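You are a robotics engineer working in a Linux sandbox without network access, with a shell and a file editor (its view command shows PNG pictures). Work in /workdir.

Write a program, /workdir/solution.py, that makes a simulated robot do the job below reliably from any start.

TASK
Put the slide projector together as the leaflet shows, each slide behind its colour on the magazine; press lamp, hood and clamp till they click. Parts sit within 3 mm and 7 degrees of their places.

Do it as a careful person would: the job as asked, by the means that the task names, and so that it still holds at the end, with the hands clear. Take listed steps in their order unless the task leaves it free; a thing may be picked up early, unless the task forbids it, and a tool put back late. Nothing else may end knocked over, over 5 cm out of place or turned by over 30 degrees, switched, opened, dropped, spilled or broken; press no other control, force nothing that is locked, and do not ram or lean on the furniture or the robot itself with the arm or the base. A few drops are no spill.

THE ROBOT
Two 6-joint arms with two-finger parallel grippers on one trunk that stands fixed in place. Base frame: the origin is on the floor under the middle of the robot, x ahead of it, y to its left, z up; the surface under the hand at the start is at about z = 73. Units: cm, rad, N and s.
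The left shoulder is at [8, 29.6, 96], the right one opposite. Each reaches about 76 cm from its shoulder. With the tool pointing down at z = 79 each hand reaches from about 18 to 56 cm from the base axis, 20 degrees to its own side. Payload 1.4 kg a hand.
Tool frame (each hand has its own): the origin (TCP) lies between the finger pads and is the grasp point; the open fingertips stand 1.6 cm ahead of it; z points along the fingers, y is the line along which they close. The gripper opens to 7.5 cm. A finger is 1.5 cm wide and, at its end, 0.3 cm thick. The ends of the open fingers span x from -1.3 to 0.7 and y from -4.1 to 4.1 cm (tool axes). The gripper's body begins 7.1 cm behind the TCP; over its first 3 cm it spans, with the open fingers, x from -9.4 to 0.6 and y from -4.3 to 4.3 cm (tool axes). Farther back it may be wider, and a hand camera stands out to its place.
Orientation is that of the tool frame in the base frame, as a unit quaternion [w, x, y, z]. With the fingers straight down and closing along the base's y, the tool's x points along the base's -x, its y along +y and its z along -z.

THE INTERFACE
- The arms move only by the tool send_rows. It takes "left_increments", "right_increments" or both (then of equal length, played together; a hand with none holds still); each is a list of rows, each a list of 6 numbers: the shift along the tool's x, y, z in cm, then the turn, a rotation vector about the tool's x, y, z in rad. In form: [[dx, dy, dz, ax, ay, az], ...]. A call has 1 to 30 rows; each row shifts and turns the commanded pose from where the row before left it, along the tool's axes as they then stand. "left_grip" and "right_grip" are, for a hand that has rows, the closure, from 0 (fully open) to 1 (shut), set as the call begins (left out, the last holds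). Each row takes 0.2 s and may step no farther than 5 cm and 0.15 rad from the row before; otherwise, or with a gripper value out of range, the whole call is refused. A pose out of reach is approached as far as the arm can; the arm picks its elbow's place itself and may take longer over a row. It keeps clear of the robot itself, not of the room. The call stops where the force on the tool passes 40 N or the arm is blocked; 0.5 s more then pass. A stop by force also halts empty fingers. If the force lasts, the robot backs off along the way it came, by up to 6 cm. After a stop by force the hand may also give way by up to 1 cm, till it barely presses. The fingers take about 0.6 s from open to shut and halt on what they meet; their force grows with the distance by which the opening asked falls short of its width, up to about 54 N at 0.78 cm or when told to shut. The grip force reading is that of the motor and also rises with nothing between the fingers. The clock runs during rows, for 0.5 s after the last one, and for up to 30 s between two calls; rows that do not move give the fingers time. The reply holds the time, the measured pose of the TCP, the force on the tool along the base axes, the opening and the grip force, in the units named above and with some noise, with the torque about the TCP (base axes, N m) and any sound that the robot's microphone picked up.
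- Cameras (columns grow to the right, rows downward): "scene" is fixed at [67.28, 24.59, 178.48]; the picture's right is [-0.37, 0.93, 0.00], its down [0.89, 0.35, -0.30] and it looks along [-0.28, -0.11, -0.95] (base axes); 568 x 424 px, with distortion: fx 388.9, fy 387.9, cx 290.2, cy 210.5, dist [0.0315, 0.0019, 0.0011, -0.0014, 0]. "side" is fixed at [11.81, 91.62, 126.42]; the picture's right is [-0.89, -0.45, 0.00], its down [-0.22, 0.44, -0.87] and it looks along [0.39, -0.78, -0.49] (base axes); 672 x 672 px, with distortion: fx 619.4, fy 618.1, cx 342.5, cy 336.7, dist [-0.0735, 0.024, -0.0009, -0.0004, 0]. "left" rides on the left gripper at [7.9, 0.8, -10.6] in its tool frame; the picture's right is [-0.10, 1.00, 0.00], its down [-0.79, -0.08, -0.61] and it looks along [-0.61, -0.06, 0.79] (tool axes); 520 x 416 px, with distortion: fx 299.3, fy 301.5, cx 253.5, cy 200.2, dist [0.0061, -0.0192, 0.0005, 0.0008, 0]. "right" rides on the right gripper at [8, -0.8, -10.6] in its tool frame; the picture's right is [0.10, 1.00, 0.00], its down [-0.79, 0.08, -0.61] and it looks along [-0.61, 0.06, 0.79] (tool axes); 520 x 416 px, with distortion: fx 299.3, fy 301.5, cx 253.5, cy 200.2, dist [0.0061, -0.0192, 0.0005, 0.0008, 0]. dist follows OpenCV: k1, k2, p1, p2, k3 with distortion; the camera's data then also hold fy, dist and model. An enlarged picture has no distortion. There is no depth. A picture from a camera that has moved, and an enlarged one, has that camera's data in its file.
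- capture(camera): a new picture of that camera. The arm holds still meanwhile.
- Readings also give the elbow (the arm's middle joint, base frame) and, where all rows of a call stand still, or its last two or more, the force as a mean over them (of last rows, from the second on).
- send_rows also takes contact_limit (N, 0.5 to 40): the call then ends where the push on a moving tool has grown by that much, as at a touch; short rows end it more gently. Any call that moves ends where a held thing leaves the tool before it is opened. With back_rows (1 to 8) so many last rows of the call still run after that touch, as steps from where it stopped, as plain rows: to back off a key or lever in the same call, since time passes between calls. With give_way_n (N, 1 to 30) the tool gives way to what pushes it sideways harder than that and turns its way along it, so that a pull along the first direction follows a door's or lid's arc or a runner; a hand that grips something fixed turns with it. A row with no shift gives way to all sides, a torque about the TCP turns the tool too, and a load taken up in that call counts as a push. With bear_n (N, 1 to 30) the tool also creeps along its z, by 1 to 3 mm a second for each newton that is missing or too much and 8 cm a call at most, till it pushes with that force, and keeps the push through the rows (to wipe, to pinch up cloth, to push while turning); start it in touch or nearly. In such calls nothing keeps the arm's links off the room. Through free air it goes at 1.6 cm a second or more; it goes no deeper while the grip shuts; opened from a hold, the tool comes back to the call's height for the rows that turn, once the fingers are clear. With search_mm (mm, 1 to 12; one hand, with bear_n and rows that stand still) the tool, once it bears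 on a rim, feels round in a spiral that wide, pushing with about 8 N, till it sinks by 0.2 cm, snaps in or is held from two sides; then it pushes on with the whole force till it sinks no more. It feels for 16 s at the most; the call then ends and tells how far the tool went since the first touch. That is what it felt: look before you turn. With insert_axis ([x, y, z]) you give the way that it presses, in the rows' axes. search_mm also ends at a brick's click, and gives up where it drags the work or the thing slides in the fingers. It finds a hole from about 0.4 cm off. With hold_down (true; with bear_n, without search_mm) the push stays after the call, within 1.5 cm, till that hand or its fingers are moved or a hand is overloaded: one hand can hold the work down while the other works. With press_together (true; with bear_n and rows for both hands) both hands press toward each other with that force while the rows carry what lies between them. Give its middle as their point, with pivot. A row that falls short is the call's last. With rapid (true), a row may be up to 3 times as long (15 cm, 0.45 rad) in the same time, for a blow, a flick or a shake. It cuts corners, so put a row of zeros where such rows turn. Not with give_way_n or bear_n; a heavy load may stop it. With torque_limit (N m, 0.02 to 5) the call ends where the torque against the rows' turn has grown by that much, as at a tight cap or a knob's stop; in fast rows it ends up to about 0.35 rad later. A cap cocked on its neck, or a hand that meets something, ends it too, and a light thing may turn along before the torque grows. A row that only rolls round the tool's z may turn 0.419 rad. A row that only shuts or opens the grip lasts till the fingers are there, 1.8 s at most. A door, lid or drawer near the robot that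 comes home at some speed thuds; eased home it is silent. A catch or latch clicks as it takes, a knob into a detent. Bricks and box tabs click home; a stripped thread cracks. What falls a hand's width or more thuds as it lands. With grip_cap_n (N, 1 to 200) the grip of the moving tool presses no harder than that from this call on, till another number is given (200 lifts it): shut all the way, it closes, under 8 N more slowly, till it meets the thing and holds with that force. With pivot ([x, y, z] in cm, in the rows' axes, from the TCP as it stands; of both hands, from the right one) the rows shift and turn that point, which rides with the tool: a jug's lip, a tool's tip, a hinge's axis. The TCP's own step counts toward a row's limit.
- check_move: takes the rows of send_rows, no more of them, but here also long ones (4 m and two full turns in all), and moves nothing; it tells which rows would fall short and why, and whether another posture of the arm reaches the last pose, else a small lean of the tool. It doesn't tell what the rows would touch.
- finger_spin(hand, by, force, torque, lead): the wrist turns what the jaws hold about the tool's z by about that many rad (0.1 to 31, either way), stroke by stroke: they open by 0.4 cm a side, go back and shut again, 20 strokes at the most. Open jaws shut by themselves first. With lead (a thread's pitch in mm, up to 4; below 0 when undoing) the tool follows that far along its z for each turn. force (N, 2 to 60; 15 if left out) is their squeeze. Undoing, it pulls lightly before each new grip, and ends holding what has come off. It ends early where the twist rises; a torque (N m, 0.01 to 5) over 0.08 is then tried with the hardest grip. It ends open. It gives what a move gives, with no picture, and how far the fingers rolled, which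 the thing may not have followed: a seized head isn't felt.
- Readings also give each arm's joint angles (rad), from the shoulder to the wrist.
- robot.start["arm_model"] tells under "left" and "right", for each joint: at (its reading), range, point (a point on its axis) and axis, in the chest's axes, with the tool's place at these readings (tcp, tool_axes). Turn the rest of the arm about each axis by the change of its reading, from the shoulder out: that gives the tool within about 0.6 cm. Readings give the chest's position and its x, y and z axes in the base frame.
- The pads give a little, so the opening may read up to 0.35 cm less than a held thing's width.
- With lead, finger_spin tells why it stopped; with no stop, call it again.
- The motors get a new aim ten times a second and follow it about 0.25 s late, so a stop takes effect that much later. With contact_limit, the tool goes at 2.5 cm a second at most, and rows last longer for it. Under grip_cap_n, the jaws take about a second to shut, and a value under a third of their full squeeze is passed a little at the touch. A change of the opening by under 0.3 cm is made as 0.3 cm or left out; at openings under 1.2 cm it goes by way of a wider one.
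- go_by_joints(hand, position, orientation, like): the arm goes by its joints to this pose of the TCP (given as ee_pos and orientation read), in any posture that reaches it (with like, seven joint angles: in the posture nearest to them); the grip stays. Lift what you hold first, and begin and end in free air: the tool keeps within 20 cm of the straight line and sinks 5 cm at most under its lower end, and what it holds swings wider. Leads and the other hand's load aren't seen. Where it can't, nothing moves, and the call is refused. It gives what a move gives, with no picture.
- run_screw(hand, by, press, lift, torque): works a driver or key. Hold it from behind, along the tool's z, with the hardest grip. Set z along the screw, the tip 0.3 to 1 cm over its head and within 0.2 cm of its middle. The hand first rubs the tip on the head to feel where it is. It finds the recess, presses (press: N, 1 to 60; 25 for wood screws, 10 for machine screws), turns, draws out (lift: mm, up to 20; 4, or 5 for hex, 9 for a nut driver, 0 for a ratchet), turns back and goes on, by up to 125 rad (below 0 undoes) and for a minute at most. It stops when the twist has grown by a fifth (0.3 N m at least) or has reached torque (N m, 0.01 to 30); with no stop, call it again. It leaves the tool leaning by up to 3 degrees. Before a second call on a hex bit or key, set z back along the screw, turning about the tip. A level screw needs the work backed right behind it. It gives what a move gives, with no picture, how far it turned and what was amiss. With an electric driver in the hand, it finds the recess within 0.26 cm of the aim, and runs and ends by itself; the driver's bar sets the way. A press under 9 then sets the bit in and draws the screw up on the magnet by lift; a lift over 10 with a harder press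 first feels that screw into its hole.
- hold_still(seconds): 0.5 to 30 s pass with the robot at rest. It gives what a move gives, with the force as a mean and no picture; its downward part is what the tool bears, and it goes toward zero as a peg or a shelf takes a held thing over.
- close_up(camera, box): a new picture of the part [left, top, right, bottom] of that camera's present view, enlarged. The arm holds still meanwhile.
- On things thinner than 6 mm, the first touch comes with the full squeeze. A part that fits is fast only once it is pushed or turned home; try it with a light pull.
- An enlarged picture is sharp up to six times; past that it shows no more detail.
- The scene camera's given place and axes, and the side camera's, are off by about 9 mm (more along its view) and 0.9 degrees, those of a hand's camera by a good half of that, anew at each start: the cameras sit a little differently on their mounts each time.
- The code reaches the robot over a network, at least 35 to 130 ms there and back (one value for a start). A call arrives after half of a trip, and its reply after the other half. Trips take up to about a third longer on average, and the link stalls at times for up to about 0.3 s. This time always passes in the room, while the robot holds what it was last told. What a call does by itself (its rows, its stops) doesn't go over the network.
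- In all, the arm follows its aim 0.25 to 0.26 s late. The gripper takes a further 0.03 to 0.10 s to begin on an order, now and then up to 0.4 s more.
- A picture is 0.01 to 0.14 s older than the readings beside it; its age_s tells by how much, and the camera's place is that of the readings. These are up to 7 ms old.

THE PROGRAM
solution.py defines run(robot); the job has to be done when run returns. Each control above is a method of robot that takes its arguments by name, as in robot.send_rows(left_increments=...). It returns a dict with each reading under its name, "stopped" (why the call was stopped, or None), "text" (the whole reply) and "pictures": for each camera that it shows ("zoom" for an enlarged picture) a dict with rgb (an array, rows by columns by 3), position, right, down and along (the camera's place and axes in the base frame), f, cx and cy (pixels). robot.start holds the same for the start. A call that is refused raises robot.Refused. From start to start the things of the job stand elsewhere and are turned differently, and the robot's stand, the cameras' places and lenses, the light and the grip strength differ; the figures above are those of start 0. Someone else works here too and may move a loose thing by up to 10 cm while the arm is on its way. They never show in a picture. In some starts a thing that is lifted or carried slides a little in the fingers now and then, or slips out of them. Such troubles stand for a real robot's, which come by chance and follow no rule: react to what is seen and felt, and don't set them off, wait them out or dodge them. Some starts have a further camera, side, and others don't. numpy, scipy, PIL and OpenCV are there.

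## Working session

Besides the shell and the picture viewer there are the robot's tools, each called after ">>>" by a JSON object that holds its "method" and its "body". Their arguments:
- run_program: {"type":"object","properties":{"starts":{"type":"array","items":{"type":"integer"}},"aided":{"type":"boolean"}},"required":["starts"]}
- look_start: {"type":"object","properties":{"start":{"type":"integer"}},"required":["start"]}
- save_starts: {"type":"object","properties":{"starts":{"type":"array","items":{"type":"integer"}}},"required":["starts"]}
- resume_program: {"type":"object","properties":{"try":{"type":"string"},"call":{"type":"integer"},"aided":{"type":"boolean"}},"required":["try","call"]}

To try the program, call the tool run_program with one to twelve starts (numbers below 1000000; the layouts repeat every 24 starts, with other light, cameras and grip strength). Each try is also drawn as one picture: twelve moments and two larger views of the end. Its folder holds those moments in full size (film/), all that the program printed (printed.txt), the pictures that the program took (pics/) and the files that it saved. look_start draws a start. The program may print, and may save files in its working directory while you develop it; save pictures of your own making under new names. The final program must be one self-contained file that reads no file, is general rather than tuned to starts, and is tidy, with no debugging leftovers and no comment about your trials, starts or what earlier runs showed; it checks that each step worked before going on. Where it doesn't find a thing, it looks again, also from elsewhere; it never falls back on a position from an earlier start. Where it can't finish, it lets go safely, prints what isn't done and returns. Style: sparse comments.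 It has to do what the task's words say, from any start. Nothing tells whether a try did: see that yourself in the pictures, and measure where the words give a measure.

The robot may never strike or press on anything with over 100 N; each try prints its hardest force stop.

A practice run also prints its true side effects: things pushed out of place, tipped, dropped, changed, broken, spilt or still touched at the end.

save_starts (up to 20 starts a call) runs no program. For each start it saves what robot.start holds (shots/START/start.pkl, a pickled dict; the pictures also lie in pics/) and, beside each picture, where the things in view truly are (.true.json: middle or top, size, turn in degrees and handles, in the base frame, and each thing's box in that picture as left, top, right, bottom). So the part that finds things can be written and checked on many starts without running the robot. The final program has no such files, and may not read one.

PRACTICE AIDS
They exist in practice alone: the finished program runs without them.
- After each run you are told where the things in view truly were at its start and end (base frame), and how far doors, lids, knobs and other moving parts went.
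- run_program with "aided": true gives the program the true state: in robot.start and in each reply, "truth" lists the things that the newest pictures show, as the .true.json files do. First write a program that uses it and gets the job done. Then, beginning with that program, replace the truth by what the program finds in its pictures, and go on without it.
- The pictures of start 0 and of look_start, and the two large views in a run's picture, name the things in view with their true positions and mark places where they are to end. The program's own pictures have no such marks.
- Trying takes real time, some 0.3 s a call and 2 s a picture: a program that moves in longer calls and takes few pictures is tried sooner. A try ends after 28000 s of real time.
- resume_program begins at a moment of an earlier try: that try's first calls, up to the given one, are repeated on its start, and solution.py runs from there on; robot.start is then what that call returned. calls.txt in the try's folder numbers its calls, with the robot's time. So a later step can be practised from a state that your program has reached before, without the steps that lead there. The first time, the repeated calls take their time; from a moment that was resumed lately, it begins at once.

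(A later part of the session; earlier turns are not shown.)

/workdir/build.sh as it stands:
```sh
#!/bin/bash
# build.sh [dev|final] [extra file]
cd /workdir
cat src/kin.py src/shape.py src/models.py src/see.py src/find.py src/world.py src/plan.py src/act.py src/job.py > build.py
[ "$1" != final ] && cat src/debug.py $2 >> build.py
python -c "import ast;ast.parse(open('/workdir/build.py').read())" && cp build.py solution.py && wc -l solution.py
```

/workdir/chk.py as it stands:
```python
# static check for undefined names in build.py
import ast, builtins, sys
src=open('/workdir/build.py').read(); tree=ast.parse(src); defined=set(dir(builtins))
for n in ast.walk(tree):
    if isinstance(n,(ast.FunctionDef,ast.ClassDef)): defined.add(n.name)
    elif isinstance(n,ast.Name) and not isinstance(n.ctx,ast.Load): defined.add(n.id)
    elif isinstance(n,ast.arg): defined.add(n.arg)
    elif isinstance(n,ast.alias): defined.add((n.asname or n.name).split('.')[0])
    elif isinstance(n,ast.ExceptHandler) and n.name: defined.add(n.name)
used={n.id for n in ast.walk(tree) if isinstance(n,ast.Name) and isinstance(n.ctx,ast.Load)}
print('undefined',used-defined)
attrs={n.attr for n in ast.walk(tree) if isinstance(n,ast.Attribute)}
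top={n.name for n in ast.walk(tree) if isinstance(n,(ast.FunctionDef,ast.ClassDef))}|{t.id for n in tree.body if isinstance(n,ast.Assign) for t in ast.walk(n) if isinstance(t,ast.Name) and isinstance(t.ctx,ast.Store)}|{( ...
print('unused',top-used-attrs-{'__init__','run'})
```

```bash
cd /workdir && cat src/kin.py src/shape.py src/models.py | cut -c1-200
```

```text
import re
from collections import Counter
from contextlib import suppress
from functools import lru_cache
from itertools import islice, product

import numpy as np
from scipy.spatial import ConvexHull
from scipy.spatial.transform import Rotation as Rot

EX, EY, EZ = np.eye(3)
TOP = 73.0


def unit(v):
    v = np.asarray(v, float)
    return v / np.linalg.norm(v, axis=-1, keepdims=True)


def rot(axis, angle=1.0):
    return Rot.from_rotvec(np.asarray(axis, float) * angle).as_matrix()


def rotvec(R):
    return Rot.from_matrix(R[..., :3, :3]).as_rotvec()


def frame(R=np.eye(3), p=(0, 0, 0)):
    T = np.eye(4)
    T[:3, :3], T[:3, 3] = R, p
    return T


def shift(x, y=None, z=None):
    return frame(p=x if y is None else (x, y, z))


def turn(axis, angle):
    return frame(rot(axis, angle))


def inv(T):
    return frame(T[:3, :3].T, -T[:3, :3].T @ T[:3, 3])


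def apply(T, P):
    return np.asarray(P, float) @ T[:3, :3].T + T[:3, 3]


def wrap(a):
    return (a + np.pi) % (2 * np.pi) - np.pi


def carry(start, end):
    """Matrix that restates a small motion (shift, turn) about the point start as one about the point end."""
    A = np.eye(6)
    A[:3, 3:] = np.cross(np.eye(3), np.subtract(end, start)).T
    return A


class Kinematics:
    """Closed-form model of one arm, with its sizes taken from the robot's own description."""

    def __init__(self, model, chest):
        keep = [0, 1, 3, 4, 5, 6]
        self.at = np.array(model['at'])[keep]
        self.range = np.array(model['range'])[keep]
        self.point = np.array(model['point'])[keep] + chest
        self.axis = unit(np.array(model['axis'])[keep])
        R = Rot.from_matrix(np.array(model['tool_axes']).T).as_matrix()
        self.tool = frame(R, np.array(model['tcp']) + chest)
        P, A = self.point, self.axis
        self.base = np.array([P[0, 0], P[0, 1], P[1, 2]])
        out = np.cross(A[1], EZ)
        self.azimuth = np.arctan2(out[1], out[0])
        self.spin = np.sign(A[0, 2])
        self.r0 = (P[1] - self.base) @ out
        upper, fore = P[2] - P[1], P[3] - P[2]
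        self.l1, self.l2 = np.hypot(upper @ out, upper[2]), np.hypot(fore @ out, fore[2])
        link = np.cross(A[4], A[3])
        link *= np.sign(link @ R[:, 2])
        self.l3 = (P[4] - P[3]) @ link
        self.wrist = apply(inv(self.tool), P[3] + self.l3 * link)
        self.zero = np.zeros(6)
        self.sign = np.array([self.spin, 1, 1, 1, np.sign(A[4] @ np.cross(link, A[1])), np.sign(A[5] @ R[:, 2])])
        self.zero = self.at - self._angles(self.tool[None])[0][0]

    def _angles(self, T):
        R, W = T[:, :3, :3], T[:, :3, 3] + T[:, :3, :3] @ self.wrist - self.base
        az = np.arctan2(W[:, 1], W[:, 0])
        out = np.stack([np.cos(az), np.sin(az), 0 * az], 1)
        side = np.cross(EZ, out)
        z = R[:, :, 2]
        pitch = np.arctan2((z * out).sum(1), z[:, 2]) % (2 * np.pi)
        lean = np.arcsin(np.clip((z * side).sum(1), -1, 1))
        ahead = np.cos(pitch)[:, None] * out - np.sin(pitch)[:, None] * EZ
        roll = np.arctan2((np.cross(ahead, R[:, :, 0]) * z).sum(1), (ahead * R[:, :, 0]).sum(1))
        r = np.hypot(W[:, 0], W[:, 1]) - self.r0 - self.l3 * np.sin(pitch)
        h = W[:, 2] - self.l3 * np.cos(pitch)
        d = np.hypot(r, h)
        bend = np.arccos(np.clip((d * d - self.l1 ** 2 - self.l2 ** 2) / (2 * self.l1 * self.l2), -1, 1))
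        first = np.arctan2(r, h) - np.arctan2(self.l2 * np.sin(bend), self.l1 + self.l2 * np.cos(bend))
        q = np.stack([az, first, bend, pitch - first - bend, lean, roll], 1) * self.sign + self.zero
        return q, self.l1 + self.l2 - d

    def solve(self, T):
        """Joint angles of poses, the reach left over (cm) and the distance from the nearest joint stop (rad)."""
        q, spare = self._angles(T.reshape(-1, 4, 4))
        free = np.minimum(q - self.range[:, 0], self.range[:, 1] - q).min(1)
        return (q, spare, free) if T.ndim == 3 else (q[0], spare[0], free[0])

    def chain(self, q):
        T, out = np.eye(4), []
        for a, p, d in zip(self.axis, self.point, np.asarray(q) - self.at):
            R = rot(a, d)
            T = T @ frame(R, p - R @ p)
            out.append(T)
        return out

    def forward(self, q):
        return self.chain(q)[-1] @ self.tool


NEAR, BUNCH = 2.5, 12


def bunched(P):
    """An order of points in which each run of BUNCH lies close together."""
    if len(P) <= BUNCH:
        return np.arange(len(P))
    halves = np.split(np.argsort(P[:, np.ptp(P, axis=0).argmax()], kind='stable'), [-(-len(P) // (2 * BUNCH)) * BUNCH])
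    return np.concatenate([k[bunched(P[k])] for k in halves])


class Solid:
    """A convex body lofted through rings of points. Edges: 'all', 'outline' (rounded bodies) or 'none'."""

    def __init__(self, rings, paint, edges='all'):
        V = np.array(rings, float)
        m, n = V.shape[:2]
        N = np.roll(V, -1, 1)
        normals = np.concatenate([np.cross(N[1:] - V[:-1], V[1:] - N[:-1]).reshape(-1, 3), np.cross(V[[0, -1]], N[[0, -1]]).sum(1)])
        points = np.concatenate([V[:-1].reshape(-1, 3), V[[0, -1], 0]])
        self.points = V.reshape(-1, 3)
        normals = unit(normals)
        normals *= np.sign(((points - self.points.mean(0)) * normals).sum(1))[:, None]
        self.normals, self.offsets = normals, (normals @ self.points.T).max(1)
        side = np.arange((m - 1) * n).reshape(m - 1, n)
        faces = np.vstack([np.full(n, side.size), side, np.full(n, side.size + 1)])
        self.a = np.concatenate([self.points, V[:-1].reshape(-1, 3)])
        self.b = np.concatenate([N.reshape(-1, 3), V[1:].reshape(-1, 3)])
        self.n1 = normals[np.concatenate([faces[:-1].ravel(), side.ravel()])]
        self.n2 = normals[np.concatenate([faces[1:].ravel(), np.roll(side, 1, 1).ravel()])]
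        self.crease = ((self.n1 * self.n2).sum(1) < 0.88) & (edges == 'all')
        self.paint, self.drawn, self.slanted = paint, edges != 'none', n in (3, 24) and edges != 'none'


def lift(outline, z, axis=2):
    ring = np.column_stack([outline, np.full(len(outline), z)])
    return ring[:, [[2, 0, 1], [0, 2, 1], [0, 1, 2]][axis]]


def rectangle(x0, x1, y0, y1, radius=0.0, steps=4):
    (x0, x1), (y0, y1) = sorted((x0, x1)), sorted((y0, y1))
    if not radius:
        return np.array([[x1, y1], [x0, y1], [x0, y0], [x1, y0]])
    a = np.linspace(0, np.pi / 2, steps)
    corners = rectangle(x0 + radius, x1 - radius, y0 + radius, y1 - radius)
    return np.vstack([c + radius * np.column_stack([np.cos(a + k * np.pi / 2), np.sin(a + k * np.pi / 2)]) for k, c in enumerate(corners)])


def circle(radius, centre=(0, 0), n=24):
    a = np.arange(n) * 2 * np.pi / n
    return radius * np.column_stack([np.cos(a), np.sin(a)]) + centre


def prism(outline, lo, hi, paint, axis=2, edges='all'):
    return Solid([lift(outline, lo, axis), lift(outline, hi, axis)], paint, edges)


def box(x0, x1, y0, y1, z0, z1, paint, edges='all'):
    return prism(rectangle(x0, x1, y0, y1), z0, z1, paint, 2, edges)


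def bevelled(x0, x1, y0, y1, z0, z1, depth, cuts, paint):
    """A box whose end at z1 is drawn in by cuts = (at x0, at x1, at y0, at y1) over the last depth."""
    sx, sy, sz = np.sign([x1 - x0, y1 - y0, z1 - z0])
    foot, top = rectangle(x0, x1, y0, y1), rectangle(x0 + sx * cuts[0], x1 - sx * cuts[1], y0 + sy * cuts[2], y1 - sy * cuts[3])
    return Solid([lift(foot, z0), lift(foot, z1 - sz * depth), lift(top, z1)], paint)


def rounded(x0, x1, y0, y1, z0, z1, corner, fillet, paint, foot=True, steps=3):
    a = np.linspace(0, np.pi / 2, 3)
    levels = [(z0 + fillet * (1 - np.cos(t)), fillet * (1 - np.sin(t))) for t in a] if foot else [(z0, 0)]
    levels += [(z1 - fillet * (1 - np.sin(t)), fillet * (1 - np.cos(t))) for t in a]
    return Solid([lift(rectangle(x0 + d, x1 - d, y0 + d, y1 - d, max(corner - d, 0.02), steps), z) for z, d in levels], paint, 'outline')


def lathe(profile, paint, axis=2, centre=(0, 0), edges='all'):
    return Solid([lift(circle(r, centre), z, axis) for z, r in profile], paint, edges)


class Model:
    def __init__(self, solids):
        self.solids = solids
        drawn = [(k, s) for k, s in enumerate(solids) if s.drawn] or [(0, solids[0])]
        for name in ('a', 'b', 'n1', 'n2', 'crease'):
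            setattr(self, name, np.concatenate([getattr(s, name) for _, s in drawn]))
        self.owner = np.concatenate([np.full(len(s.a), k) for k, s in drawn])
        self.low = np.array([s.points.min(0) for s in solids])
        self.high = np.array([s.points.max(0) for s in solids])
        self.points = np.concatenate([s.points for s in solids])
        self.corners = np.array(list(product(*zip(self.low.min(0), self.high.max(0)))))
        self.centre = self.corners.mean(0)
        self.radius = np.linalg.norm(self.points - self.centre, axis=1).max()
        size = self.high - self.low
        area = np.bincount([PAINTS[s.paint] for s in solids], (size * np.roll(size, 1, 1)).sum(1))
        self.shares = {k: a / area.sum() for k, a in enumerate(area) if a and k > PAINTS['glass']}
        self.field = None

    def distance(self, P):
        """Distance of points from the body, up to NEAR, read from a grid that is made at first use."""
        cell, corner = max(0.06, self.radius / 170), self.low.min(0) - NEAR
        if self.field is None:
            self.field = np.full(((self.high.max(0) + NEAR - corner) / cell + 1).astype(int), 100 * NEAR, np.uint8)
            for s, low, high in zip(self.solids, self.low, self.high):
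                lo, hi = ((low - NEAR - corner) / cell + 1e-6).astype(int), ((high + NEAR - corner) / cell + 1 - 1e-6).astype(int)
                for first in range(lo[0], hi[0], 24):
                    part = self.field[first:min(first + 24, hi[0]), lo[1]:hi[1], lo[2]:hi[2]]
                    X = np.ix_(*[np.float32(c + cell * (a + np.arange(n))) for c, a, n in zip(corner, (first, *lo[1:]), part.shape)])
                    d = np.sqrt(sum(np.maximum(np.maximum(float(a) - x, x - float(b)), 0) ** 2 for x, a, b in zip(X, low, high)))
                    for n, offset in zip(s.normals.tolist(), s.offsets.tolist()) if s.slanted else ():
                        d = np.maximum(d, n[0] * X[0] + n[1] * X[1] + (n[2] * X[2] - offset))
                    part[:] = np.minimum(part, 100 * d + 0.5)
        i, j, k = np.moveaxis(((P - corner) / cell + 0.5).astype(np.int32), -1, 0)
        return self.field.ravel()[np.ravel_multi_index((i, j, k), self.field.shape, mode='clip')].astype(np.float32) / 100

    @lru_cache(None)
    def skin(self, spacing):
        """Points along the edges and across the faces of the body."""
        out = []
        for s, low, high in zip(self.solids, self.low, self.high):
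            grid = np.stack(np.meshgrid(*[np.linspace(a, b, int((b - a) / spacing) + 2) for a, b in zip(low, high)]), -1).reshape(-1, 3)
            depth = (grid @ s.normals.T - s.offsets).max(1)
            steps = np.linspace(0, 1, int((high - low).max() / spacing) + 2)[:, None, None]
            out += [grid[np.abs(depth) < 0.05], (s.a + steps * (s.b - s.a)).reshape(-1, 3)]
        out = np.concatenate(out)
        out = out[np.unique(np.rint(out / (0.8 * spacing)), axis=0, return_index=True)[1]]
        return out[bunched(out)]


def cast(origin, rays, scene):
    """First hits of unit rays on a list of (model, pose) before the table: range, model, solid, paint and normal."""
    n = len(rays)
    reach, normal = np.full(n, 1e4), np.tile(EZ, (n, 1))
    which, solid, paint = np.full(n, -1), np.full(n, -1), np.where(rays[:, 2] < -0.2, PAINTS['table'], 0)
    for k, (model, T) in enumerate(scene):
        o, D = (origin - T[:3, 3]) @ T[:3, :3], rays @ T[:3, :3]
        c = model.centre - o
        near = np.flatnonzero(c @ c - (D @ c) ** 2 < model.radius ** 2)
        if not len(near):
            continue
        slope = (1 / (D[near] + 1e-9)).astype(np.float32)
        enter, leave = -np.inf, np.inf
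        for i in range(3):
            t0 = (model.low[:, i] - o[i] - 1e-3).astype(np.float32)[:, None] * slope[:, i]
            t1 = (model.high[:, i] - o[i] + 1e-3).astype(np.float32)[:, None] * slope[:, i]
            enter, leave = np.maximum(enter, np.minimum(t0, t1)), np.minimum(leave, np.maximum(t0, t1))
        inside = (enter < leave) & (leave > 0) & (enter < reach[near])
        for j in np.flatnonzero(inside.any(1)):
            s, i = model.solids[j], near[inside[j]]
            along = D[i] @ s.normals.T + 1e-12
            t = (s.offsets - s.normals @ o) / along
            front = np.where(along < 0, t, -np.inf)
            face, first = front.argmax(1), front.max(1)
            hit = (first < np.where(along > 0, t, np.inf).min(1)) & (first > 0) & (first < reach[i] - 1e-4)
            i = i[hit]
            reach[i], which[i], solid[i], paint[i], normal[i] = first[hit], k, j, PAINTS[s.paint], s.normals[face[hit]] @ T[:3, :3].T
    return reach, which, solid, paint, normal


COLOURS = {
    'unknown': (100, 100, 100), 'glass': (100, 100, 100), 'table': (62, 78, 66), 'wood': (134, 110, 75),
    'deck': (93, 97, 97), 'dark': (47, 47, 45), 'finger': (56, 55, 52), 'china': (178, 174, 157),
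    'cream': (151, 146, 125), 'beige': (129, 116, 87), 'steel': (134, 133, 123), 'brass': (133, 105, 44),
    'bulb': (141, 138, 124), 'scarlet': (133, 63, 54), 'filter': (70, 109, 74), 'paper': (194, 188, 168),
    'red': (143, 64, 53), 'orange': (174, 105, 57), 'yellow': (175, 149, 61), 'green': (70, 105, 68),
    'blue': (59, 78, 115), 'purple': (89, 64, 105), 'white': (172, 168, 154)}
PAINTS = {name: k for k, name in enumerate(COLOURS)}
LABELS = ('red', 'orange', 'yellow', 'green', 'blue', 'purple', 'white')
PLATES = ('mirror', 'filter', 'condenser', *LABELS)
SIGNS = (-1, 1)
DECK, AXIS_Y, AXIS_Z, BOARD = 3.0, 4.0, 6.3, 0.8
SLOTS = {'mirror': (-11.0, 0.38), 'rear': (-5.0, 0.48), 'filter': (-2.8, 0.28), 'front': (-0.6, 0.48)}
SOCKET_X, HOOD_X, GATE_X, CRADLE_X, WELL = -8.1, -5.7, 2.6, 8.4, (1.0, -4.8)
OPTICS_HOLDERS = ((-7.5, 0.38), (-2.5, 0.48), (2.5, 0.48), (7.5, 0.28))
SLIDE_HOLDERS = tuple((3.0 * k, 0.23) for k in range(-3, 4))
SLIDE_SLOTS = 1.5 * np.arange(-3, 4)
HOLDER_Y, RING, LENS_REST, LENS_OFFSET = -10.5, (5.0, -0.5), (-4.55, 9.52), 0.58


def slot(x, y, half, foot, top, paint, cut):
    out = []
    for s in SIGNS:
        inner = y + s * 2.58
        out.append(bevelled(x - half - 0.26, x + half + 0.26, inner, inner + s * 0.26, foot, top, 0.2, (0, 0, cut, 0), paint))
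        out += [bevelled(x + t * half, x + t * (half + 0.26), y + s * 2.15, inner, foot, top, 0.2, (cut, 0, 0, 0), paint) for t in SIGNS]
    return out


def cradle(x, y, foot, bed, top, paint):
    out = [box(x + t * 1.28, x + t * 2.11, y - 1.96, y + 1.96, foot, bed, paint) for t in SIGNS]
    return out + [bevelled(x + t * 1.28, x + t * 2.11, y + s * 1.96, y + s * 2.71, foot, top, 0.22, (0.19, 0.19, 0.17, 0), paint)
                  for s in SIGNS for t in SIGNS]


def fence(x, y, a, b, top, paint):
    out = [bevelled(x + s * a, x + s * (a + 0.4), y - b - 0.4, y + b + 0.4, DECK, top, 0.24, (0.22, 0, 0, 0), paint) for s in SIGNS]
    return out + [bevelled(x - a, x + a, y + s * b, y + s * (b + 0.4), DECK, top, 0.24, (0, 0, 0.22, 0), paint) for s in SIGNS]


def disc(radius, level, paint, axis=2, centre=(0, 0), height=0.01):
    return lathe([(level, radius), (level + height, radius)], paint, axis, centre)


def projector_model():
    y = AXIS_Y
    out = [rounded(-13.5, 13.5, -8.8, 8.8, 0, DECK, 1.2, 0.25, 'deck', steps=6)]
    for x, half in SLOTS.values():
        out += [box(x - half, x + half, y - 2.58, y + 2.58, DECK, 3.8, 'dark'), *slot(x, y, half, DECK, 5.8, 'dark', 0.11)]
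    out += [disc(1.41, DECK, 'china', 2, (SOCKET_X, y), 1.4), disc(0.95, 4.4, 'glass', 2, (SOCKET_X, y))]
    for y0, y1, z0, z1 in ((-3.2, 3.2, DECK, 4.5), (-3.2, 3.2, 8.1, 9.6), (-3.2, -1.8, 4.5, 8.1), (1.8, 3.2, 4.5, 8.1)):
        out.append(rounded(GATE_X - 0.4, GATE_X + 0.4, y + y0, y + y1, z0, z1, 0.12, 0.12, 'dark'))
    out += cradle(CRADLE_X, y, DECK, 4.4, 6.5, 'deck')
    out += [box(CRADLE_X - 1.28, CRADLE_X + 1.28, y + s * 1.96, y + s * 2.71, DECK, 5.3, 'deck') for s in SIGNS]
    out += fence(HOOD_X, y, 6.67, 3.77, 3.6, 'deck') + fence(*WELL, 5.72, 2.9, 3.7, 'dark')
    return Model(out + [disc(0.22, DECK, 'steel', 2, (s * 12.4, v), 0.05) for s in SIGNS for v in (-7.7, -1.43)])


def magazine_model():
    a, b, inner_a, inner_b, floor = 5.66, 2.835, 5.34, 2.535, 0.375
    out = [box(-inner_a, inner_a, -inner_b, inner_b, 0, floor, 'beige')]
    for s in SIGNS:
        out.append(box(s * inner_a, s * a, -b, b, 0, 2.6, 'beige'))
        out.append(bevelled(-inner_a, inner_a, s * inner_b, s * b, 0, 2.6, 0.15, (0, 0, 0.13, 0), 'beige'))
        for k in range(8):
            x0, x1 = max(1.5 * (k - 4) + 0.2, -inner_a), min(1.5 * (k - 3) - 0.2, inner_a)
            out.append(bevelled(x0, x1, s * 1.93, s * inner_b, floor, 2.57, 0.22, (0.22 * (k > 0), 0.22 * (k < 7), 0, 0), 'beige'))
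    out.append(rounded(a - 0.2, a + 1.53, -0.98, 0.98, 1.36, 2.34, 0.15, 0.15, 'dark'))
    return Model(out + [box(x - 0.6, x + 0.6, -b - 0.01, -b, 0.89, 2.3, 'unknown') for x in SLIDE_SLOTS])


def lens_model():
    return Model([disc(2.145, -3.85, 'dark', 0, height=1.1), disc(1.91, -2.75, 'steel', 0, height=4.41),
                  disc(2.17, 1.7, 'dark', 0, height=2.15), disc(2.21, 2.46, 'scarlet', 0, height=0.31)])


def hood_model():
    vents = [box(x - 0.114, x + 0.114, s * 3.69, s * 3.7, 2.32, 5.33, 'dark') for s in SIGNS for x in -5.12 + 0.702 * np.arange(9)]
    walls = [box(*span, 0, 6.8, 'cream') for s in SIGNS for span in ((-6.6, 6.6, s * 3.44, s * 3.69), (s * 6.35, s * 6.6, -3.44, 3.44))]
    roof = [box(-6.35, 6.35, -3.44, 3.44, *layer) for layer in ((6.55, 6.6, 'unknown'), (6.6, 6.8, 'cream', 'none'))]
    handle = rounded(-4.72, 2.86, -1.45, 1.45, 6.8, 8.56, 0.17, 0.17, 'dark', foot=False)
    return Model([*walls, *roof, handle, disc(1.89, 6.34, 'glass', 0, (0, 3.3), 0.27), *vents])


def lamp_model():
    return Model([lathe([(0, 0.63), (0.15, 0.8), (1.69, 0.8)], 'brass'),
                  lathe([(1.69, 0.82), (2.08, 1.1), (5.02, 1.1)], 'bulb', edges='outline'),
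                  lathe([(5.02, 1.09), (5.34, 1.09), (5.66, 0.92), (6.0, 0.66)], 'dark', edges='outline'), disc(1.092, 5.02, 'dark')])


def clamp_model():
    legs = [bevelled(-1.2, 1.2, s * 1.95, s * 2.63, 3.05, 0, 0.3, (0.18, 0.18, 0.2, 0), 'scarlet') for s in SIGNS]
    return Model([rounded(-1.2, 1.2, -2.63, 2.63, 3.05, 3.68, 0.04, 0.12, 'scarlet', foot=False), *legs])


def plate_model(half, paint, *windows):
    return Model([box(-half, half, -2.5, 2.5, -2.5, 2.5, paint), *windows])


def tray_model(holders):
    out = [prism(rectangle(-10.74, 10.74, -15, 15, 1.0, 6), 0, BOARD, 'wood')]
    for x, half in holders:
        out += slot(x, HOLDER_Y, half, BOARD, 2.15, 'wood', 0.01)
    if holders is OPTICS_HOLDERS:
        return Model(out + [disc(1.45, BOARD, 'wood', 2, RING, 1.3), disc(0.95, 2.1, 'glass', 2, RING)])
    return Model(out + (cradle(*LENS_REST, BOARD, 1.4, 3.3, 'wood') if holders else []))


FINGER = ((1.41, -0.51, -0.03, 0.26), (-1.09, -2.94, 0.1, 0.69), (-2.82, -4.33, 0.19, 1.36), (-4.32, -6.23, 0.27, 2.2), (-6.3, -9.4, 0.37, 2.4))


@lru_cache(64)
def finger_model(opening):
    out = [box(-9.4, 0.75, -max(opening / 2 + 2.4, 4.3), max(opening / 2 + 2.4, 4.3), -10, -6.2, 'finger', 'none'),
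           lathe([(-30, 4.2), (-10, 3.6)], 'finger', 2, (-4.4, 0), 'none'), box(-1, 10.2, -2, 2, -14, -11, 'finger', 'none')]
    for s in SIGNS:
        rings = [[(x, s * (opening / 2 + y), z) for x, y in ((0.69, inner), (back, inner), (back, outer), (0.69, outer))] for z, back, inner, outer in FINGER]
        out += [Solid(rings[k:k + 2], 'finger', 'outline' if k < 3 else 'none') for k in range(4)]
    return Model(out)


BULGE = lathe([(-0.75, 0.3), (-0.64, 1.2), (-0.4, 1.9), (0.4, 1.9), (0.64, 1.2), (0.75, 0.3)], 'glass', 0)
BEAM = Model([box(8, 18.4, -50, 50, 77, 88.5, 'unknown', 'none')])
MODELS = {
    'projector': projector_model(), 'magazine': magazine_model(), 'lens': lens_model(), 'hood': hood_model(),
    'lamp': lamp_model(), 'clamp': clamp_model(), 'condenser': plate_model(0.39, 'dark', BULGE),
    'mirror': plate_model(0.3, 'steel', disc(2.06, -0.31, 'dark', 0), disc(2.06, 0.3, 'glass', 0)),
    'filter': plate_model(0.2, 'filter', disc(2.06, -0.21, 'glass', 0, height=0.42)),
    'board': tray_model(()), 'optics tray': tray_model(OPTICS_HOLDERS), 'slide tray': tray_model(SLIDE_HOLDERS),
    'leaflet': Model([prism(np.array([[0, 0], [15.3, 0], [15.2, 26.7]]), -21.1, 21.1, 'paper', 1)]),
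    **{c: plate_model(0.15, c, box(-0.16, 0.16, -1.75, 1.75, -1.16, 1.16, 'glass')) for c in LABELS}}
```

```bash
cd /workdir && ./build.sh final && python chk.py && rm -rf src_052 && cp -r src src_052; grep -n "open(\|pickle\|imread\|import " solution.py
```

```text
2642 solution.py
undefined set()
unused {'__getitem__'}
1:import re
2:from collections import Counter
3:from contextlib import suppress
4:from functools import lru_cache
5:from itertools import islice, product
7:import numpy as np
8:from scipy.spatial import ConvexHull
9:from scipy.spatial.transform import Rotation as Rot
415:import cv2
416:from numpy.lib.stride_tricks import sliding_window_view
417:from scipy.optimize import linear_sum_assignment
```

>>> {"method": "run_program", "body": {"starts": [204,205,206,207,208,209,210,211,212,213]}}

```text
start 204: the program ran to its end; ended at 1103 s after 572 calls; force stops 0; side effects: none; picture: runs/052_start204/film.png
truly, at the start (base frame, cm): slide projector middle [46.1, 6.8, 77.8], turned -85.0 degrees; lamp mirror middle [33.5, 42.1, 76.3], turned -84.0 degrees; condenser middle [43.7, 43.1, 76.3], turned -39.0 degrees; heat filter middle [35.1, 27.2, 76.3], turned -84.0 degrees; condenser middle [41.9, 31.7, 76.3], turned -144.0 degrees; projection lens middle [57.8, -8.3, 75.2], turned 4.0 degrees; slide magazine middle [42.0, -23.7, 75.1], turned -97.0 degrees; green slide middle [32.1, -22.2, 76.3], turned -97.0 degrees; red slide middle [33.2, -13.2, 76.3], turned -97.0 degrees; white slide middle [30.9, -31.1, 76.3], turned -97.0 degrees; blue slide middle [31.7, -25.1, 76.3], turned -97.0 degrees; yellow slide middle [32.5, -19.2, 76.3], turned -97.0 degrees; purple slide middle [31.3, -28.1, 76.3], turned -97.0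 degrees; orange slide middle [32.9, -16.2, 76.3], turned -97.0 degrees; projector lamp middle [47.0, 27.4, 74.9], turned 115.0 degrees; lamp hood middle [53.2, 36.6, 78.1], turned -84.0 degrees
truly, at the end (base frame, cm): slide projector middle [46.1, 6.8, 77.8], turned -85.0 degrees; lamp mirror middle [49.1, 18.1, 79.3], turned -85.0 degrees; condenser middle [50.0, 7.7, 79.3], turned -85.0 degrees; heat filter middle [49.9, 10.0, 79.3], turned -85.0 degrees; condenser middle [49.6, 12.1, 79.3], turned -85.0 degrees; projection lens middle [50.9, -1.8, 79.3], turned -85.0 degrees; slide magazine middle [41.5, 4.6, 77.3], turned -84.0 degrees; green slide middle [41.0, 9.9, 78.9], turned -84.0 degrees; red slide middle [41.2, 8.4, 78.9], turned -84.0 degrees; white slide middle [41.3, 6.9, 78.9], turned -84.0 degrees; blue slide middle [41.5, 5.4, 78.9], turned -84.0 degrees; yellow slide middle [41.6, 3.9, 78.9], turned -84.0 degrees; purple slide middle [41.7, 2.4, 78.9], turned -84.0 degrees; orange slide middle [41.9, 0.9, 78.9], turned -84.0 degrees; projector lamp middle [49.4, 15.2, 79.0], turned 145.0 degrees; lamp hood middle [49.6, 12.9, 80.3], turned -85.0 degrees
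the clamp is not where it was
The projector is put together.

start 205: the program ran to its end; ended at 1352 s after 634 calls; force stops 0; side effects: none; picture: runs/052_start205/film.png
truly, at the start (base frame, cm): slide projector middle [54.8, 0.6, 77.8], turned 24.0 degrees; lamp mirror middle [44.0, 37.5, 76.3], turned -90.0 degrees; condenser middle [46.3, 40.4, 76.3], turned -93.0 degrees; heat filter middle [44.0, 22.5, 76.3], turned -90.0 degrees; condenser middle [49.5, 31.8, 76.3], turned -103.0 degrees; projection lens middle [64.5, -10.1, 75.2], turned -7.0 degrees; slide magazine middle [54.0, -28.3, 75.1], turned -90.0 degrees; green slide middle [44.0, -28.0, 76.3], turned -90.0 degrees; red slide middle [44.0, -19.0, 76.3], turned -90.0 degrees; white slide middle [44.0, -37.0, 76.3], turned -90.0 degrees; blue slide middle [44.0, -31.0, 76.3], turned -90.0 degrees; yellow slide middle [44.0, -25.0, 76.3], turned -90.0 degrees; purple slide middle [44.0, -34.0, 76.3], turned -90.0 degrees; orange slide middle [44.0, -22.0, 76.3], turned -90.0 degrees; projector lamp middle [58.5, 14.4, 74.1], turned -31.0 degrees; lamp hood middle [65.7, 23.1, 78.1], turned 2.0 degrees
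truly, at the end (base frame, cm): slide projector middle [49.1, -2.4, 77.8], turned 23.0 degrees; lamp mirror middle [37.4, -3.1, 79.3], turned 23.0 degrees; condenser middle [47.0, 1.0, 79.3], turned -157.0 degrees; heat filter middle [45.0, 0.1, 79.3], turned -157.0 degrees; condenser middle [43.0, -0.8, 79.3], turned -157.0 degrees; projection lens middle [55.8, 4.8, 79.3], turned 23.0 degrees; slide magazine middle [52.6, -6.1, 77.3], turned 23.0 degrees; green slide middle [47.8, -8.2, 78.9], turned 23.0 degrees; red slide middle [49.2, -7.6, 78.9], turned 23.0 degrees; white slide middle [50.6, -7.0, 78.9], turned 23.0 degrees; blue slide middle [51.9, -6.4, 78.9], turned 23.0 degrees; yellow slide middle [53.3, -5.9, 78.9], turned 23.0 degrees; purple slide middle [54.7, -5.3, 78.9], turned 23.0 degrees; orange slide middle [56.1, -4.7, 78.9], turned 23.0 degrees; projector lamp middle [40.1, -1.9, 79.0], turned 136.0 degrees; lamp hood middle [42.2, -1.0, 80.3], turned 23.0 degrees
the clamp is not where it was
The projector is put together.

start 206: the program ran to its end; ended at 1392 s after 665 calls; force stops 0; side effects: none; picture: runs/052_start206/film.png
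truly, at the start (base frame, cm): slide projector middle [54.0, 0.5, 77.8], turned -4.0 degrees; lamp mirror middle [44.4, 40.1, 76.3], turned -90.0 degrees; condenser middle [43.8, 37.4, 75.8], turned -102.0 degrees; heat filter middle [44.3, 25.0, 76.3], turned -90.0 degrees; condenser middle [53.6, 39.1, 76.3], turned -60.0 degrees; projection lens middle [64.9, -17.8, 76.0], turned -164.0 degrees; slide magazine middle [52.8, -27.8, 75.1], turned -91.0 degrees; green slide middle [42.8, -27.4, 76.3], turned -91.0 degrees; red slide middle [42.9, -18.4, 76.3], turned -91.0 degrees; white slide middle [42.7, -36.4, 76.3], turned -91.0 degrees; blue slide middle [42.8, -30.4, 76.3], turned -91.0 degrees; yellow slide middle [42.9, -24.4, 76.3], turned -91.0 degrees; purple slide middle [42.8, -33.4, 76.3], turned -91.0 degrees; orange slide middle [42.9, -21.4, 76.3], turned -91.0 degrees; projector lamp middle [46.3, 21.7, 74.9], turned -135.0 degrees; lamp hood middle [61.0, 22.0, 78.1], turned -130.0 degrees
truly, at the end (base frame, cm): slide projector middle [50.2, -2.7, 77.8], turned -5.0 degrees; lamp mirror middle [39.6, 2.2, 79.3], turned -5.0 degrees; condenser middle [49.9, 1.4, 79.3], turned 175.0 degrees; heat filter middle [47.7, 1.6, 79.3], turned -5.0 degrees; condenser middle [45.5, 1.7, 79.3], turned -4.0 degrees; projection lens middle [59.5, 0.7, 79.3], turned -4.0 degrees; slide magazine middle [51.5, -7.6, 77.3], turned -5.0 degrees; green slide middle [46.3, -7.2, 78.9], turned -5.0 degrees; red slide middle [47.8, -7.4, 78.9], turned -4.0 degrees; white slide middle [49.3, -7.5, 78.9], turned -4.0 degrees; blue slide middle [50.8, -7.6, 78.9], turned -5.0 degrees; yellow slide middle [52.3, -7.7, 78.9], turned -5.0 degrees; purple slide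 middle [53.8, -7.8, 78.9], turned -5.0 degrees; orange slide middle [55.2, -7.9, 78.9], turned -5.0 degrees; projector lamp middle [42.5, 2.0, 79.0], turned -107.0 degrees; lamp hood middle [44.8, 1.8, 80.3], turned -5.0 degrees
The projector is put together.

start 207: the program ran to its end; ended at 1270 s after 614 calls; force stops 0; side effects: none; picture: runs/052_start207/film.png
truly, at the start (base frame, cm): slide projector middle [44.5, 6.0, 77.8], turned -90.0 degrees; lamp mirror middle [34.0, 40.2, 76.3], turned -88.0 degrees; condenser middle [47.5, 34.8, 76.3], turned -9.0 degrees; heat filter middle [34.6, 25.2, 76.3], turned -88.0 degrees; condenser middle [42.4, 39.4, 76.3], turned -147.0 degrees; projection lens middle [53.5, -11.8, 75.7], turned -37.0 degrees; slide magazine middle [44.0, -23.3, 75.1], turned -90.0 degrees; green slide middle [34.0, -23.0, 76.3], turned -90.0 degrees; red slide middle [34.0, -14.0, 76.3], turned -90.0 degrees; white slide middle [34.0, -32.0, 76.3], turned -90.0 degrees; blue slide middle [34.0, -26.0, 76.3], turned -90.0 degrees; yellow slide middle [34.0, -20.0, 76.3], turned -90.0 degrees; purple slide middle [34.0, -29.0, 76.3], turned -90.0 degrees; orange slide middle [34.0, -17.0, 76.3], turned -90.0 degrees; projector lamp middle [40.8, 25.7, 74.9], turned 81.0 degrees; lamp hood middle [62.2, 36.2, 77.9], turned 41.0 degrees
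truly, at the end (base frame, cm): slide projector middle [44.5, 6.0, 77.8], turned -90.0 degrees; lamp mirror middle [48.5, 17.0, 79.3], turned -90.0 degrees; condenser middle [48.5, 11.0, 79.3], turned -90.0 degrees; heat filter middle [48.5, 8.8, 79.3], turned -90.0 degrees; condenser middle [48.5, 6.6, 79.3], turned -90.0 degrees; projection lens middle [48.6, -3.0, 79.3], turned -90.0 degrees; slide magazine middle [39.7, 4.3, 77.3], turned -90.0 degrees; green slide middle [39.7, 9.6, 78.9], turned -90.0 degrees; red slide middle [39.7, 8.0, 78.9], turned 90.0 degrees; white slide middle [39.7, 6.5, 78.9], turned -90.0 degrees; blue slide middle [39.8, 5.0, 78.9], turned -90.0 degrees; yellow slide middle [39.8, 3.6, 78.9], turned -90.0 degrees; purple slide middle [39.8, 2.1, 78.9], turned -90.0 degrees; orange slide middle [39.8, 0.6, 78.9], turned -90.0 degrees; projector lamp middle [48.5, 14.1, 79.0], turned 119.0 degrees; lamp hood middle [48.5, 11.8, 80.3], turned -90.0 degrees
the red slipped out of the fingers
The projector is put together.

start 208: the program ran to its end; ended at 3595 s after 1700 calls; force stops 0; side effects: none; picture: runs/052_start208/film.png
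truly, at the start (base frame, cm): slide projector middle [49.9, -0.3, 77.8], turned -92.0 degrees; lamp mirror middle [39.0, 37.5, 76.3], turned -90.0 degrees; condenser middle [50.3, 35.6, 76.3], turned 5.0 degrees; heat filter middle [39.0, 22.5, 76.3], turned -90.0 degrees; condenser middle [44.1, 44.6, 73.7], turned -161.0 degrees; projection lens middle [59.4, -25.1, 76.3], turned -93.0 degrees; slide magazine middle [49.2, -28.8, 75.1], turned -93.0 degrees; green slide middle [39.3, -27.9, 76.3], turned -93.0 degrees; red slide middle [39.8, -18.9, 76.3], turned -93.0 degrees; white slide middle [38.7, -36.9, 76.3], turned -93.0 degrees; blue slide middle [39.1, -30.9, 76.3], turned -93.0 degrees; yellow slide middle [39.4, -24.9, 76.3], turned -93.0 degrees; purple slide middle [38.9, -33.9, 76.3], turned -93.0 degrees; orange slide middle [39.6, -21.9, 76.3], turned -93.0 degrees; projector lamp middle [57.9, 15.3, 74.1], turned 127.0 degrees; lamp hood middle [65.5, 31.5, 78.0], turned -98.0 degrees
truly, at the end (base frame, cm): slide projector middle [42.7, -2.1, 77.8], turned -85.0 degrees; lamp mirror middle [45.8, 9.2, 79.3], turned -85.0 degrees; condenser middle [46.2, 3.3, 79.3], turned -85.0 degrees; heat filter middle [46.5, 1.0, 79.3], turned -86.0 degrees; condenser middle [46.7, -1.2, 79.3], turned -85.0 degrees; projection lens middle [47.5, -10.7, 79.3], turned -85.0 degrees; slide magazine middle [37.8, -2.0, 77.7], turned -85.0 degrees; green slide middle [39.2, -27.9, 76.3], turned -93.0 degrees; red slide middle [39.7, -18.9, 76.3], turned -93.0 degrees; white slide middle [37.6, 0.0, 79.4], turned -85.0 degrees; blue slide middle [37.7, -1.4, 79.3], turned -85.0 degrees; yellow slide middle [37.9, -2.9, 79.2], turned -85.0 degrees;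 purple slide middle [38.0, -4.4, 79.1], turned -85.0 degrees; orange slide middle [38.2, -5.9, 79.0], turned -85.0 degrees; projector lamp middle [46.0, 6.3, 79.0], turned 65.0 degrees; lamp hood middle [46.2, 4.0, 80.3], turned -85.0 degrees
the fingers did not close on the hood
the fingers did not close on the hood
the magazine has moved
the fingers did not close on the magazine
the red does not go in
the red does not go in
the red does not go in
the red does not go in
the red does not go in
the red does not go in
the red does not go in
the right arm was held up
the right arm was held up
the right arm was held up
the red does not go in
the red could not be fitted
Not done: red, green

start 209: the program ran to its end; ended at 1257 s after 601 calls; force stops 0; side effects: none; picture: runs/052_start209/film.png
truly, at the start (base frame, cm): slide projector middle [53.3, 8.3, 77.8], turned -93.0 degrees; lamp mirror middle [37.8, 48.1, 76.3], turned -88.0 degrees; condenser middle [51.9, 49.9, 76.3], turned 55.0 degrees; heat filter middle [38.3, 33.1, 76.3], turned -88.0 degrees; condenser middle [53.6, 37.4, 76.3], turned 118.0 degrees; projection lens middle [59.0, -14.1, 76.3], turned -90.0 degrees; slide magazine middle [49.0, -18.3, 75.1], turned -90.0 degrees; green slide middle [39.0, -18.0, 76.3], turned -90.0 degrees; red slide middle [39.0, -9.0, 76.3], turned -90.0 degrees; white slide middle [39.0, -27.0, 76.3], turned -90.0 degrees; blue slide middle [39.0, -21.0, 76.3], turned -90.0 degrees; yellow slide middle [39.0, -15.0, 76.3], turned -90.0 degrees; purple slide middle [39.0, -24.0, 76.3], turned -90.0 degrees; orange slide middle [39.0, -12.0, 76.3], turned -90.0 degrees; projector lamp middle [35.5, 27.2, 74.1], turned -97.0 degrees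; lamp hood middle [64.8, 43.2, 78.0], turned 9.0 degrees
truly, at the end (base frame, cm): slide projector middle [47.4, 7.5, 77.8], turned -92.0 degrees; lamp mirror middle [51.9, 18.4, 79.3], turned -92.0 degrees; condenser middle [51.4, 8.0, 79.3], turned 88.0 degrees; heat filter middle [51.5, 10.1, 79.3], turned -93.0 degrees; condenser middle [51.6, 12.4, 79.3], turned 87.0 degrees; projection lens middle [51.0, -1.5, 79.3], turned -93.0 degrees; slide magazine middle [42.6, 6.0, 77.3], turned -92.0 degrees; green slide middle [42.8, 11.2, 78.9], turned -92.0 degrees; red slide middle [42.7, 9.7, 78.9], turned -93.0 degrees; white slide middle [42.7, 8.3, 78.9], turned -92.0 degrees; blue slide middle [42.6, 6.7, 78.9], turned -92.0 degrees; yellow slide middle [42.6, 5.2, 78.9], turned -92.0 degrees; purple slide middle [42.5, 3.7, 78.9], turned -92.0 degrees; orange slide middle [42.4, 2.2, 78.9], turned -92.0 degrees; projector lamp middle [51.7, 15.4, 79.0], turned 24.0 degrees; lamp hood middle [51.6, 13.2, 80.3], turned -92.0 degrees
The projector is put together.

start 210: the program ran to its end; ended at 1635 s after 808 calls; force stops 0; side effects: none; picture: runs/052_start210/film.png
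truly, at the start (base frame, cm): slide projector middle [54.3, 16.0, 77.8], turned -92.0 degrees; lamp mirror middle [45.3, 51.1, 76.3], turned -87.0 degrees; condenser middle [59.8, 40.7, 76.3], turned 156.0 degrees; heat filter middle [46.0, 36.1, 76.3], turned -87.0 degrees; condenser middle [55.2, 58.7, 73.7], turned -128.0 degrees; projection lens middle [67.2, -3.8, 76.0], turned 114.0 degrees; slide magazine middle [52.6, -11.9, 75.1], turned -96.0 degrees; green slide middle [42.7, -10.6, 76.3], turned -96.0 degrees; red slide middle [43.6, -1.7, 76.3], turned -96.0 degrees; white slide middle [41.8, -19.6, 76.3], turned -96.0 degrees; blue slide middle [42.4, -13.6, 76.3], turned -96.0 degrees; yellow slide middle [43.0, -7.6, 76.3], turned -96.0 degrees; purple slide middle [42.1, -16.6, 76.3], turned -96.0 degrees; orange slide middle [43.3, -4.6, 76.3], turned -96.0 degrees; projector lamp middle [52.1, 35.1, 74.9], turned -16.0 degrees; lamp hood middle [70.4, 46.1, 78.1], turned 103.0 degrees
truly, at the end (base frame, cm): slide projector middle [45.4, 15.1, 77.8], turned -91.0 degrees; lamp mirror middle [49.5, 26.1, 79.3], turned -91.0 degrees; condenser middle [49.5, 20.0, 79.3], turned 90.0 degrees; heat filter middle [49.4, 17.9, 79.3], turned -91.0 degrees; condenser middle [49.4, 15.6, 79.3], turned 89.0 degrees; projection lens middle [49.3, 6.1, 79.3], turned -90.0 degrees; slide magazine middle [40.6, 13.3, 77.3], turned -91.0 degrees; green slide middle [40.6, 18.6, 78.9], turned -91.0 degrees; red slide middle [40.6, 17.1, 78.9], turned -91.0 degrees; white slide middle [40.6, 15.6, 78.9], turned -91.0 degrees; blue slide middle [40.6, 14.1, 78.9], turned -91.0 degrees; yellow slide middle [40.6, 12.6, 78.9], turned -91.0 degrees; purple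 slide middle [40.6, 11.1, 78.9], turned -91.0 degrees; orange slide middle [40.5, 9.6, 78.9], turned -90.0 degrees; projector lamp middle [49.5, 23.2, 79.0], turned -147.0 degrees; lamp hood middle [49.5, 20.9, 80.3], turned -90.0 degrees
the fingers did not close on the hood
the fingers did not close on the hood
the fingers did not close on the hood
the fingers did not close on the lens
The projector is put together.

start 211: the program ran to its end; ended at 1258 s after 629 calls; force stops 0; side effects: none; picture: runs/052_start211/film.png
truly, at the start (base frame, cm): slide projector middle [47.8, 4.4, 77.8], turned -95.0 degrees; lamp mirror middle [34.0, 42.5, 76.3], turned -90.0 degrees; condenser middle [56.4, 45.3, 76.3], turned -140.0 degrees; heat filter middle [34.0, 27.5, 76.3], turned -90.0 degrees; condenser middle [41.3, 46.5, 75.5], turned 88.0 degrees; projection lens middle [54.0, -19.1, 76.3], turned -90.0 degrees; slide magazine middle [44.0, -23.3, 75.1], turned -90.0 degrees; green slide middle [34.0, -23.0, 76.3], turned -90.0 degrees; red slide middle [34.0, -14.0, 76.3], turned -90.0 degrees; white slide middle [34.0, -32.0, 76.3], turned -90.0 degrees; blue slide middle [34.0, -26.0, 76.3], turned -90.0 degrees; yellow slide middle [34.0, -20.0, 76.3], turned -90.0 degrees; purple slide middle [34.0, -29.0, 76.3], turned -90.0 degrees; orange slide middle [34.0, -17.0, 76.3], turned -90.0 degrees; projector lamp middle [51.8, 19.2, 74.1], turned 75.0 degrees; lamp hood middle [61.6, 34.6, 77.9], turned 172.0 degrees
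truly, at the end (base frame, cm): slide projector middle [47.8, 4.4, 77.8], turned -95.0 degrees; lamp mirror middle [52.7, 15.0, 79.3], turned -95.0 degrees; condenser middle [52.2, 9.0, 79.3], turned -95.0 degrees; heat filter middle [52.0, 6.9, 79.3], turned -95.0 degrees; condenser middle [51.8, 4.7, 79.3], turned 85.0 degrees; projection lens middle [50.9, -4.9, 79.3], turned -95.0 degrees; slide magazine middle [42.8, 3.1, 77.3], turned -95.0 degrees; green slide middle [43.3, 8.4, 78.9], turned -95.0 degrees; red slide middle [43.2, 6.9, 78.9], turned -95.0 degrees; white slide middle [43.1, 5.4, 78.9], turned -95.0 degrees; blue slide middle [42.9, 3.9, 78.9], turned -95.0 degrees; yellow slide middle [42.7, 2.4, 78.9], turned -95.0 degrees; purple slide middle [42.7, 0.9, 78.9], turned -95.0 degrees; orange slide middle [42.5, -0.6, 78.9], turned -95.0 degrees; projector lamp middle [52.4, 12.2, 79.0], turned -52.0 degrees; lamp hood middle [52.2, 9.9, 80.3], turned -95.0 degrees
The projector is put together.

start 212: the program ran to its end; ended at 1510 s after 700 calls; force stops 0; side effects: none; picture: runs/052_start212/film.png
truly, at the start (base frame, cm): slide projector middle [54.2, 0.0, 77.8], turned 161.0 degrees; lamp mirror middle [44.0, 37.5, 76.3], turned -90.0 degrees; condenser middle [59.4, 41.7, 75.5], turned 93.0 degrees; heat filter middle [44.0, 22.5, 76.3], turned -90.0 degrees; condenser middle [51.7, 33.3, 76.3], turned -123.0 degrees; projection lens middle [63.9, -24.1, 76.3], turned -90.0 degrees; slide magazine middle [54.0, -28.3, 75.1], turned -90.0 degrees; green slide middle [44.0, -28.0, 76.3], turned -90.0 degrees; red slide middle [44.0, -19.0, 76.3], turned -90.0 degrees; white slide middle [44.0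, -37.0, 76.3], turned -90.0 degrees; blue slide middle [44.0, -31.0, 76.3], turned -90.0 degrees; yellow slide middle [44.0, -25.0, 76.3], turned -90.0 degrees; purple slide middle [44.0, -34.0, 76.3], turned -90.0 degrees; orange slide middle [44.0, -22.0, 76.3], turned -90.0 degrees; projector lamp middle [57.1, 15.9, 74.1], turned 150.0 degrees; lamp hood middle [64.3, 23.4, 78.1], turned -160.0 degrees
truly, at the end (base frame, cm): slide projector middle [48.9, -2.2, 77.8], turned 157.0 degrees; lamp mirror middle [57.4, -10.2, 79.3], turned 157.0 degrees; condenser middle [47.9, -6.1, 79.3], turned -22.0 degrees; heat filter middle [49.9, -7.0, 79.3], turned 157.0 degrees; condenser middle [51.9, -7.9, 79.3], turned 157.0 degrees; projection lens middle [39.1, -2.4, 79.3], turned 157.0 degrees; slide magazine middle [49.1, 2.9, 77.3], turned 157.0 degrees; green slide middle [54.0, 0.9, 78.9], turned -23.0 degrees; red slide middle [52.6, 1.5, 78.9], turned -22.0 degrees; white slide middle [51.2, 2.0, 78.9], turned -23.0 degrees; blue slide middle [49.8, 2.6, 78.9], turned -23.0 degrees; yellow slide middle [48.5, 3.2, 78.9], turned -23.0 degrees; purple slide middle [47.0, 3.8, 78.9], turned -23.0 degrees; orange slide middle [45.7, 4.4, 78.9], turned -23.0 degrees; projector lamp middle [54.8, -9.0, 79.0], turned -26.0 degrees; lamp hood middle [52.6, -8.1, 80.3], turned 157.0 degrees
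The projector is put together.

start 213: the program ran to its end; ended at 1589 s after 764 calls; force stops 0; side effects: none; picture: runs/052_start213/film.png
truly, at the start (base frame, cm): slide projector middle [51.2, 1.1, 77.8], turned -97.0 degrees; lamp mirror middle [39.9, 38.4, 76.3], turned -94.0 degrees; condenser middle [46.2, 37.9, 76.3], turned -6.0 degrees; heat filter middle [38.8, 23.4, 76.3], turned -94.0 degrees; condenser middle [46.6, 27.6, 76.3], turned 137.0 degrees; projection lens middle [58.0, -23.7, 76.3], turned -90.0 degrees; slide magazine middle [48.1, -27.9, 75.1], turned -90.0 degrees; green slide middle [38.1, -27.7, 76.3], turned -90.0 degrees; red slide middle [38.1, -18.7, 76.3], turned -90.0 degrees; white slide middle [38.1, -36.7, 76.3], turned -90.0 degrees; blue slide middle [38.1, -30.7, 76.3], turned -90.0 degrees; yellow slide middle [38.1, -24.7, 76.3], turned -90.0 degrees; purple slide middle [38.1, -33.7, 76.3], turned -90.0 degrees; orange slide middle [38.1, -21.7, 76.3], turned -90.0 degrees; projector lamp middle [54.3, 23.9, 74.9], turned 124.0 degrees; lamp hood middle [62.0, 28.5, 78.1], turned -103.0 degrees
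truly, at the end (base frame, cm): slide projector middle [44.3, 0.9, 77.8], turned -92.0 degrees; lamp mirror middle [48.7, 11.8, 79.3], turned -92.0 degrees; condenser middle [48.3, 1.4, 79.3], turned -92.0 degrees; heat filter middle [48.4, 3.6, 79.3], turned -92.0 degrees; condenser middle [48.5, 5.8, 79.3], turned -92.0 degrees; projection lens middle [48.0, -8.2, 79.3], turned -92.0 degrees; slide magazine middle [39.4, -0.6, 77.3], turned -92.0 degrees; green slide middle [39.6, 4.7, 78.9], turned -93.0 degrees; red slide middle [39.6, 3.2, 78.9], turned -92.0 degrees; white slide middle [39.5, 1.6, 78.9], turned -93.0 degrees; blue slide middle [39.4, 0.2, 78.9], turned -92.0 degrees; yellow slide middle [39.3, -1.4, 78.9], turned -93.0 degrees; purple slide middle [39.2, -2.9, 78.9], turned -93.0 degrees; orange slide middle [39.2, -4.3, 78.9], turned -92.0 degrees; projector lamp middle [48.6, 8.9, 79.0], turned -161.0 degrees; lamp hood middle [48.5, 6.6, 80.3], turned -92.0 degrees
the condenser 1 slipped out of the fingers
the condenser 1 slipped out of the fingers
the condenser 1 is not where it was
the condenser 1 is not where it was
the condenser 1 has slid in the fingers
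The projector is put together.
```

```bash
cd /workdir; ls runs/052_start208 runs/052_start208/film; head -5 runs/052_start208/calls.txt | cut -c1-300; ls runs/052_start208/pics | wc -l; ls runs/052_start208/pics | sed -n '100,106p'; cat runs/052_start208/pics/$(ls runs/052_start208/pics | grep json | sed -n 50p) | tr -d ' \n' | cut -c1-600; cat runs/052_start208/printed.txt | head -5
```

```text
runs/052_start208:
calls.txt
film
film.png
pics
printed.txt
solution.py

runs/052_start208/film:
00_0s.png
01_91s.png
02_203s.png
03_399s.png
04_719s.png
05_980s.png
06_1343s.png
07_1834s.png
08_2380s.png
09_2782s.png
10_3154s.png
11_3595s.png
1 5.0 s send_rows
2 9.1 s send_rows
3 9.2 s capture
4 9.3 s close_up
5 9.4 s close_up
1244
1045_zoom.png
1046_zoom.json
1046_zoom.png
1050_zoom.json
1050_zoom.png
1051_zoom.json
1051_zoom.png
{"position":[28.93,-8.98,94.79],"right":[-0.1875,0.9809,0.0506],"down":[0.7947,0.1212,0.5948],"along":[0.5774,0.1517,-0.8023],"f":507.5,"cx":257.7,"cy":242.9,"age_s":0.029}
the fingers did not close on the hood
the fingers did not close on the hood
the magazine has moved
the fingers did not close on the magazine
the red does not go in
```

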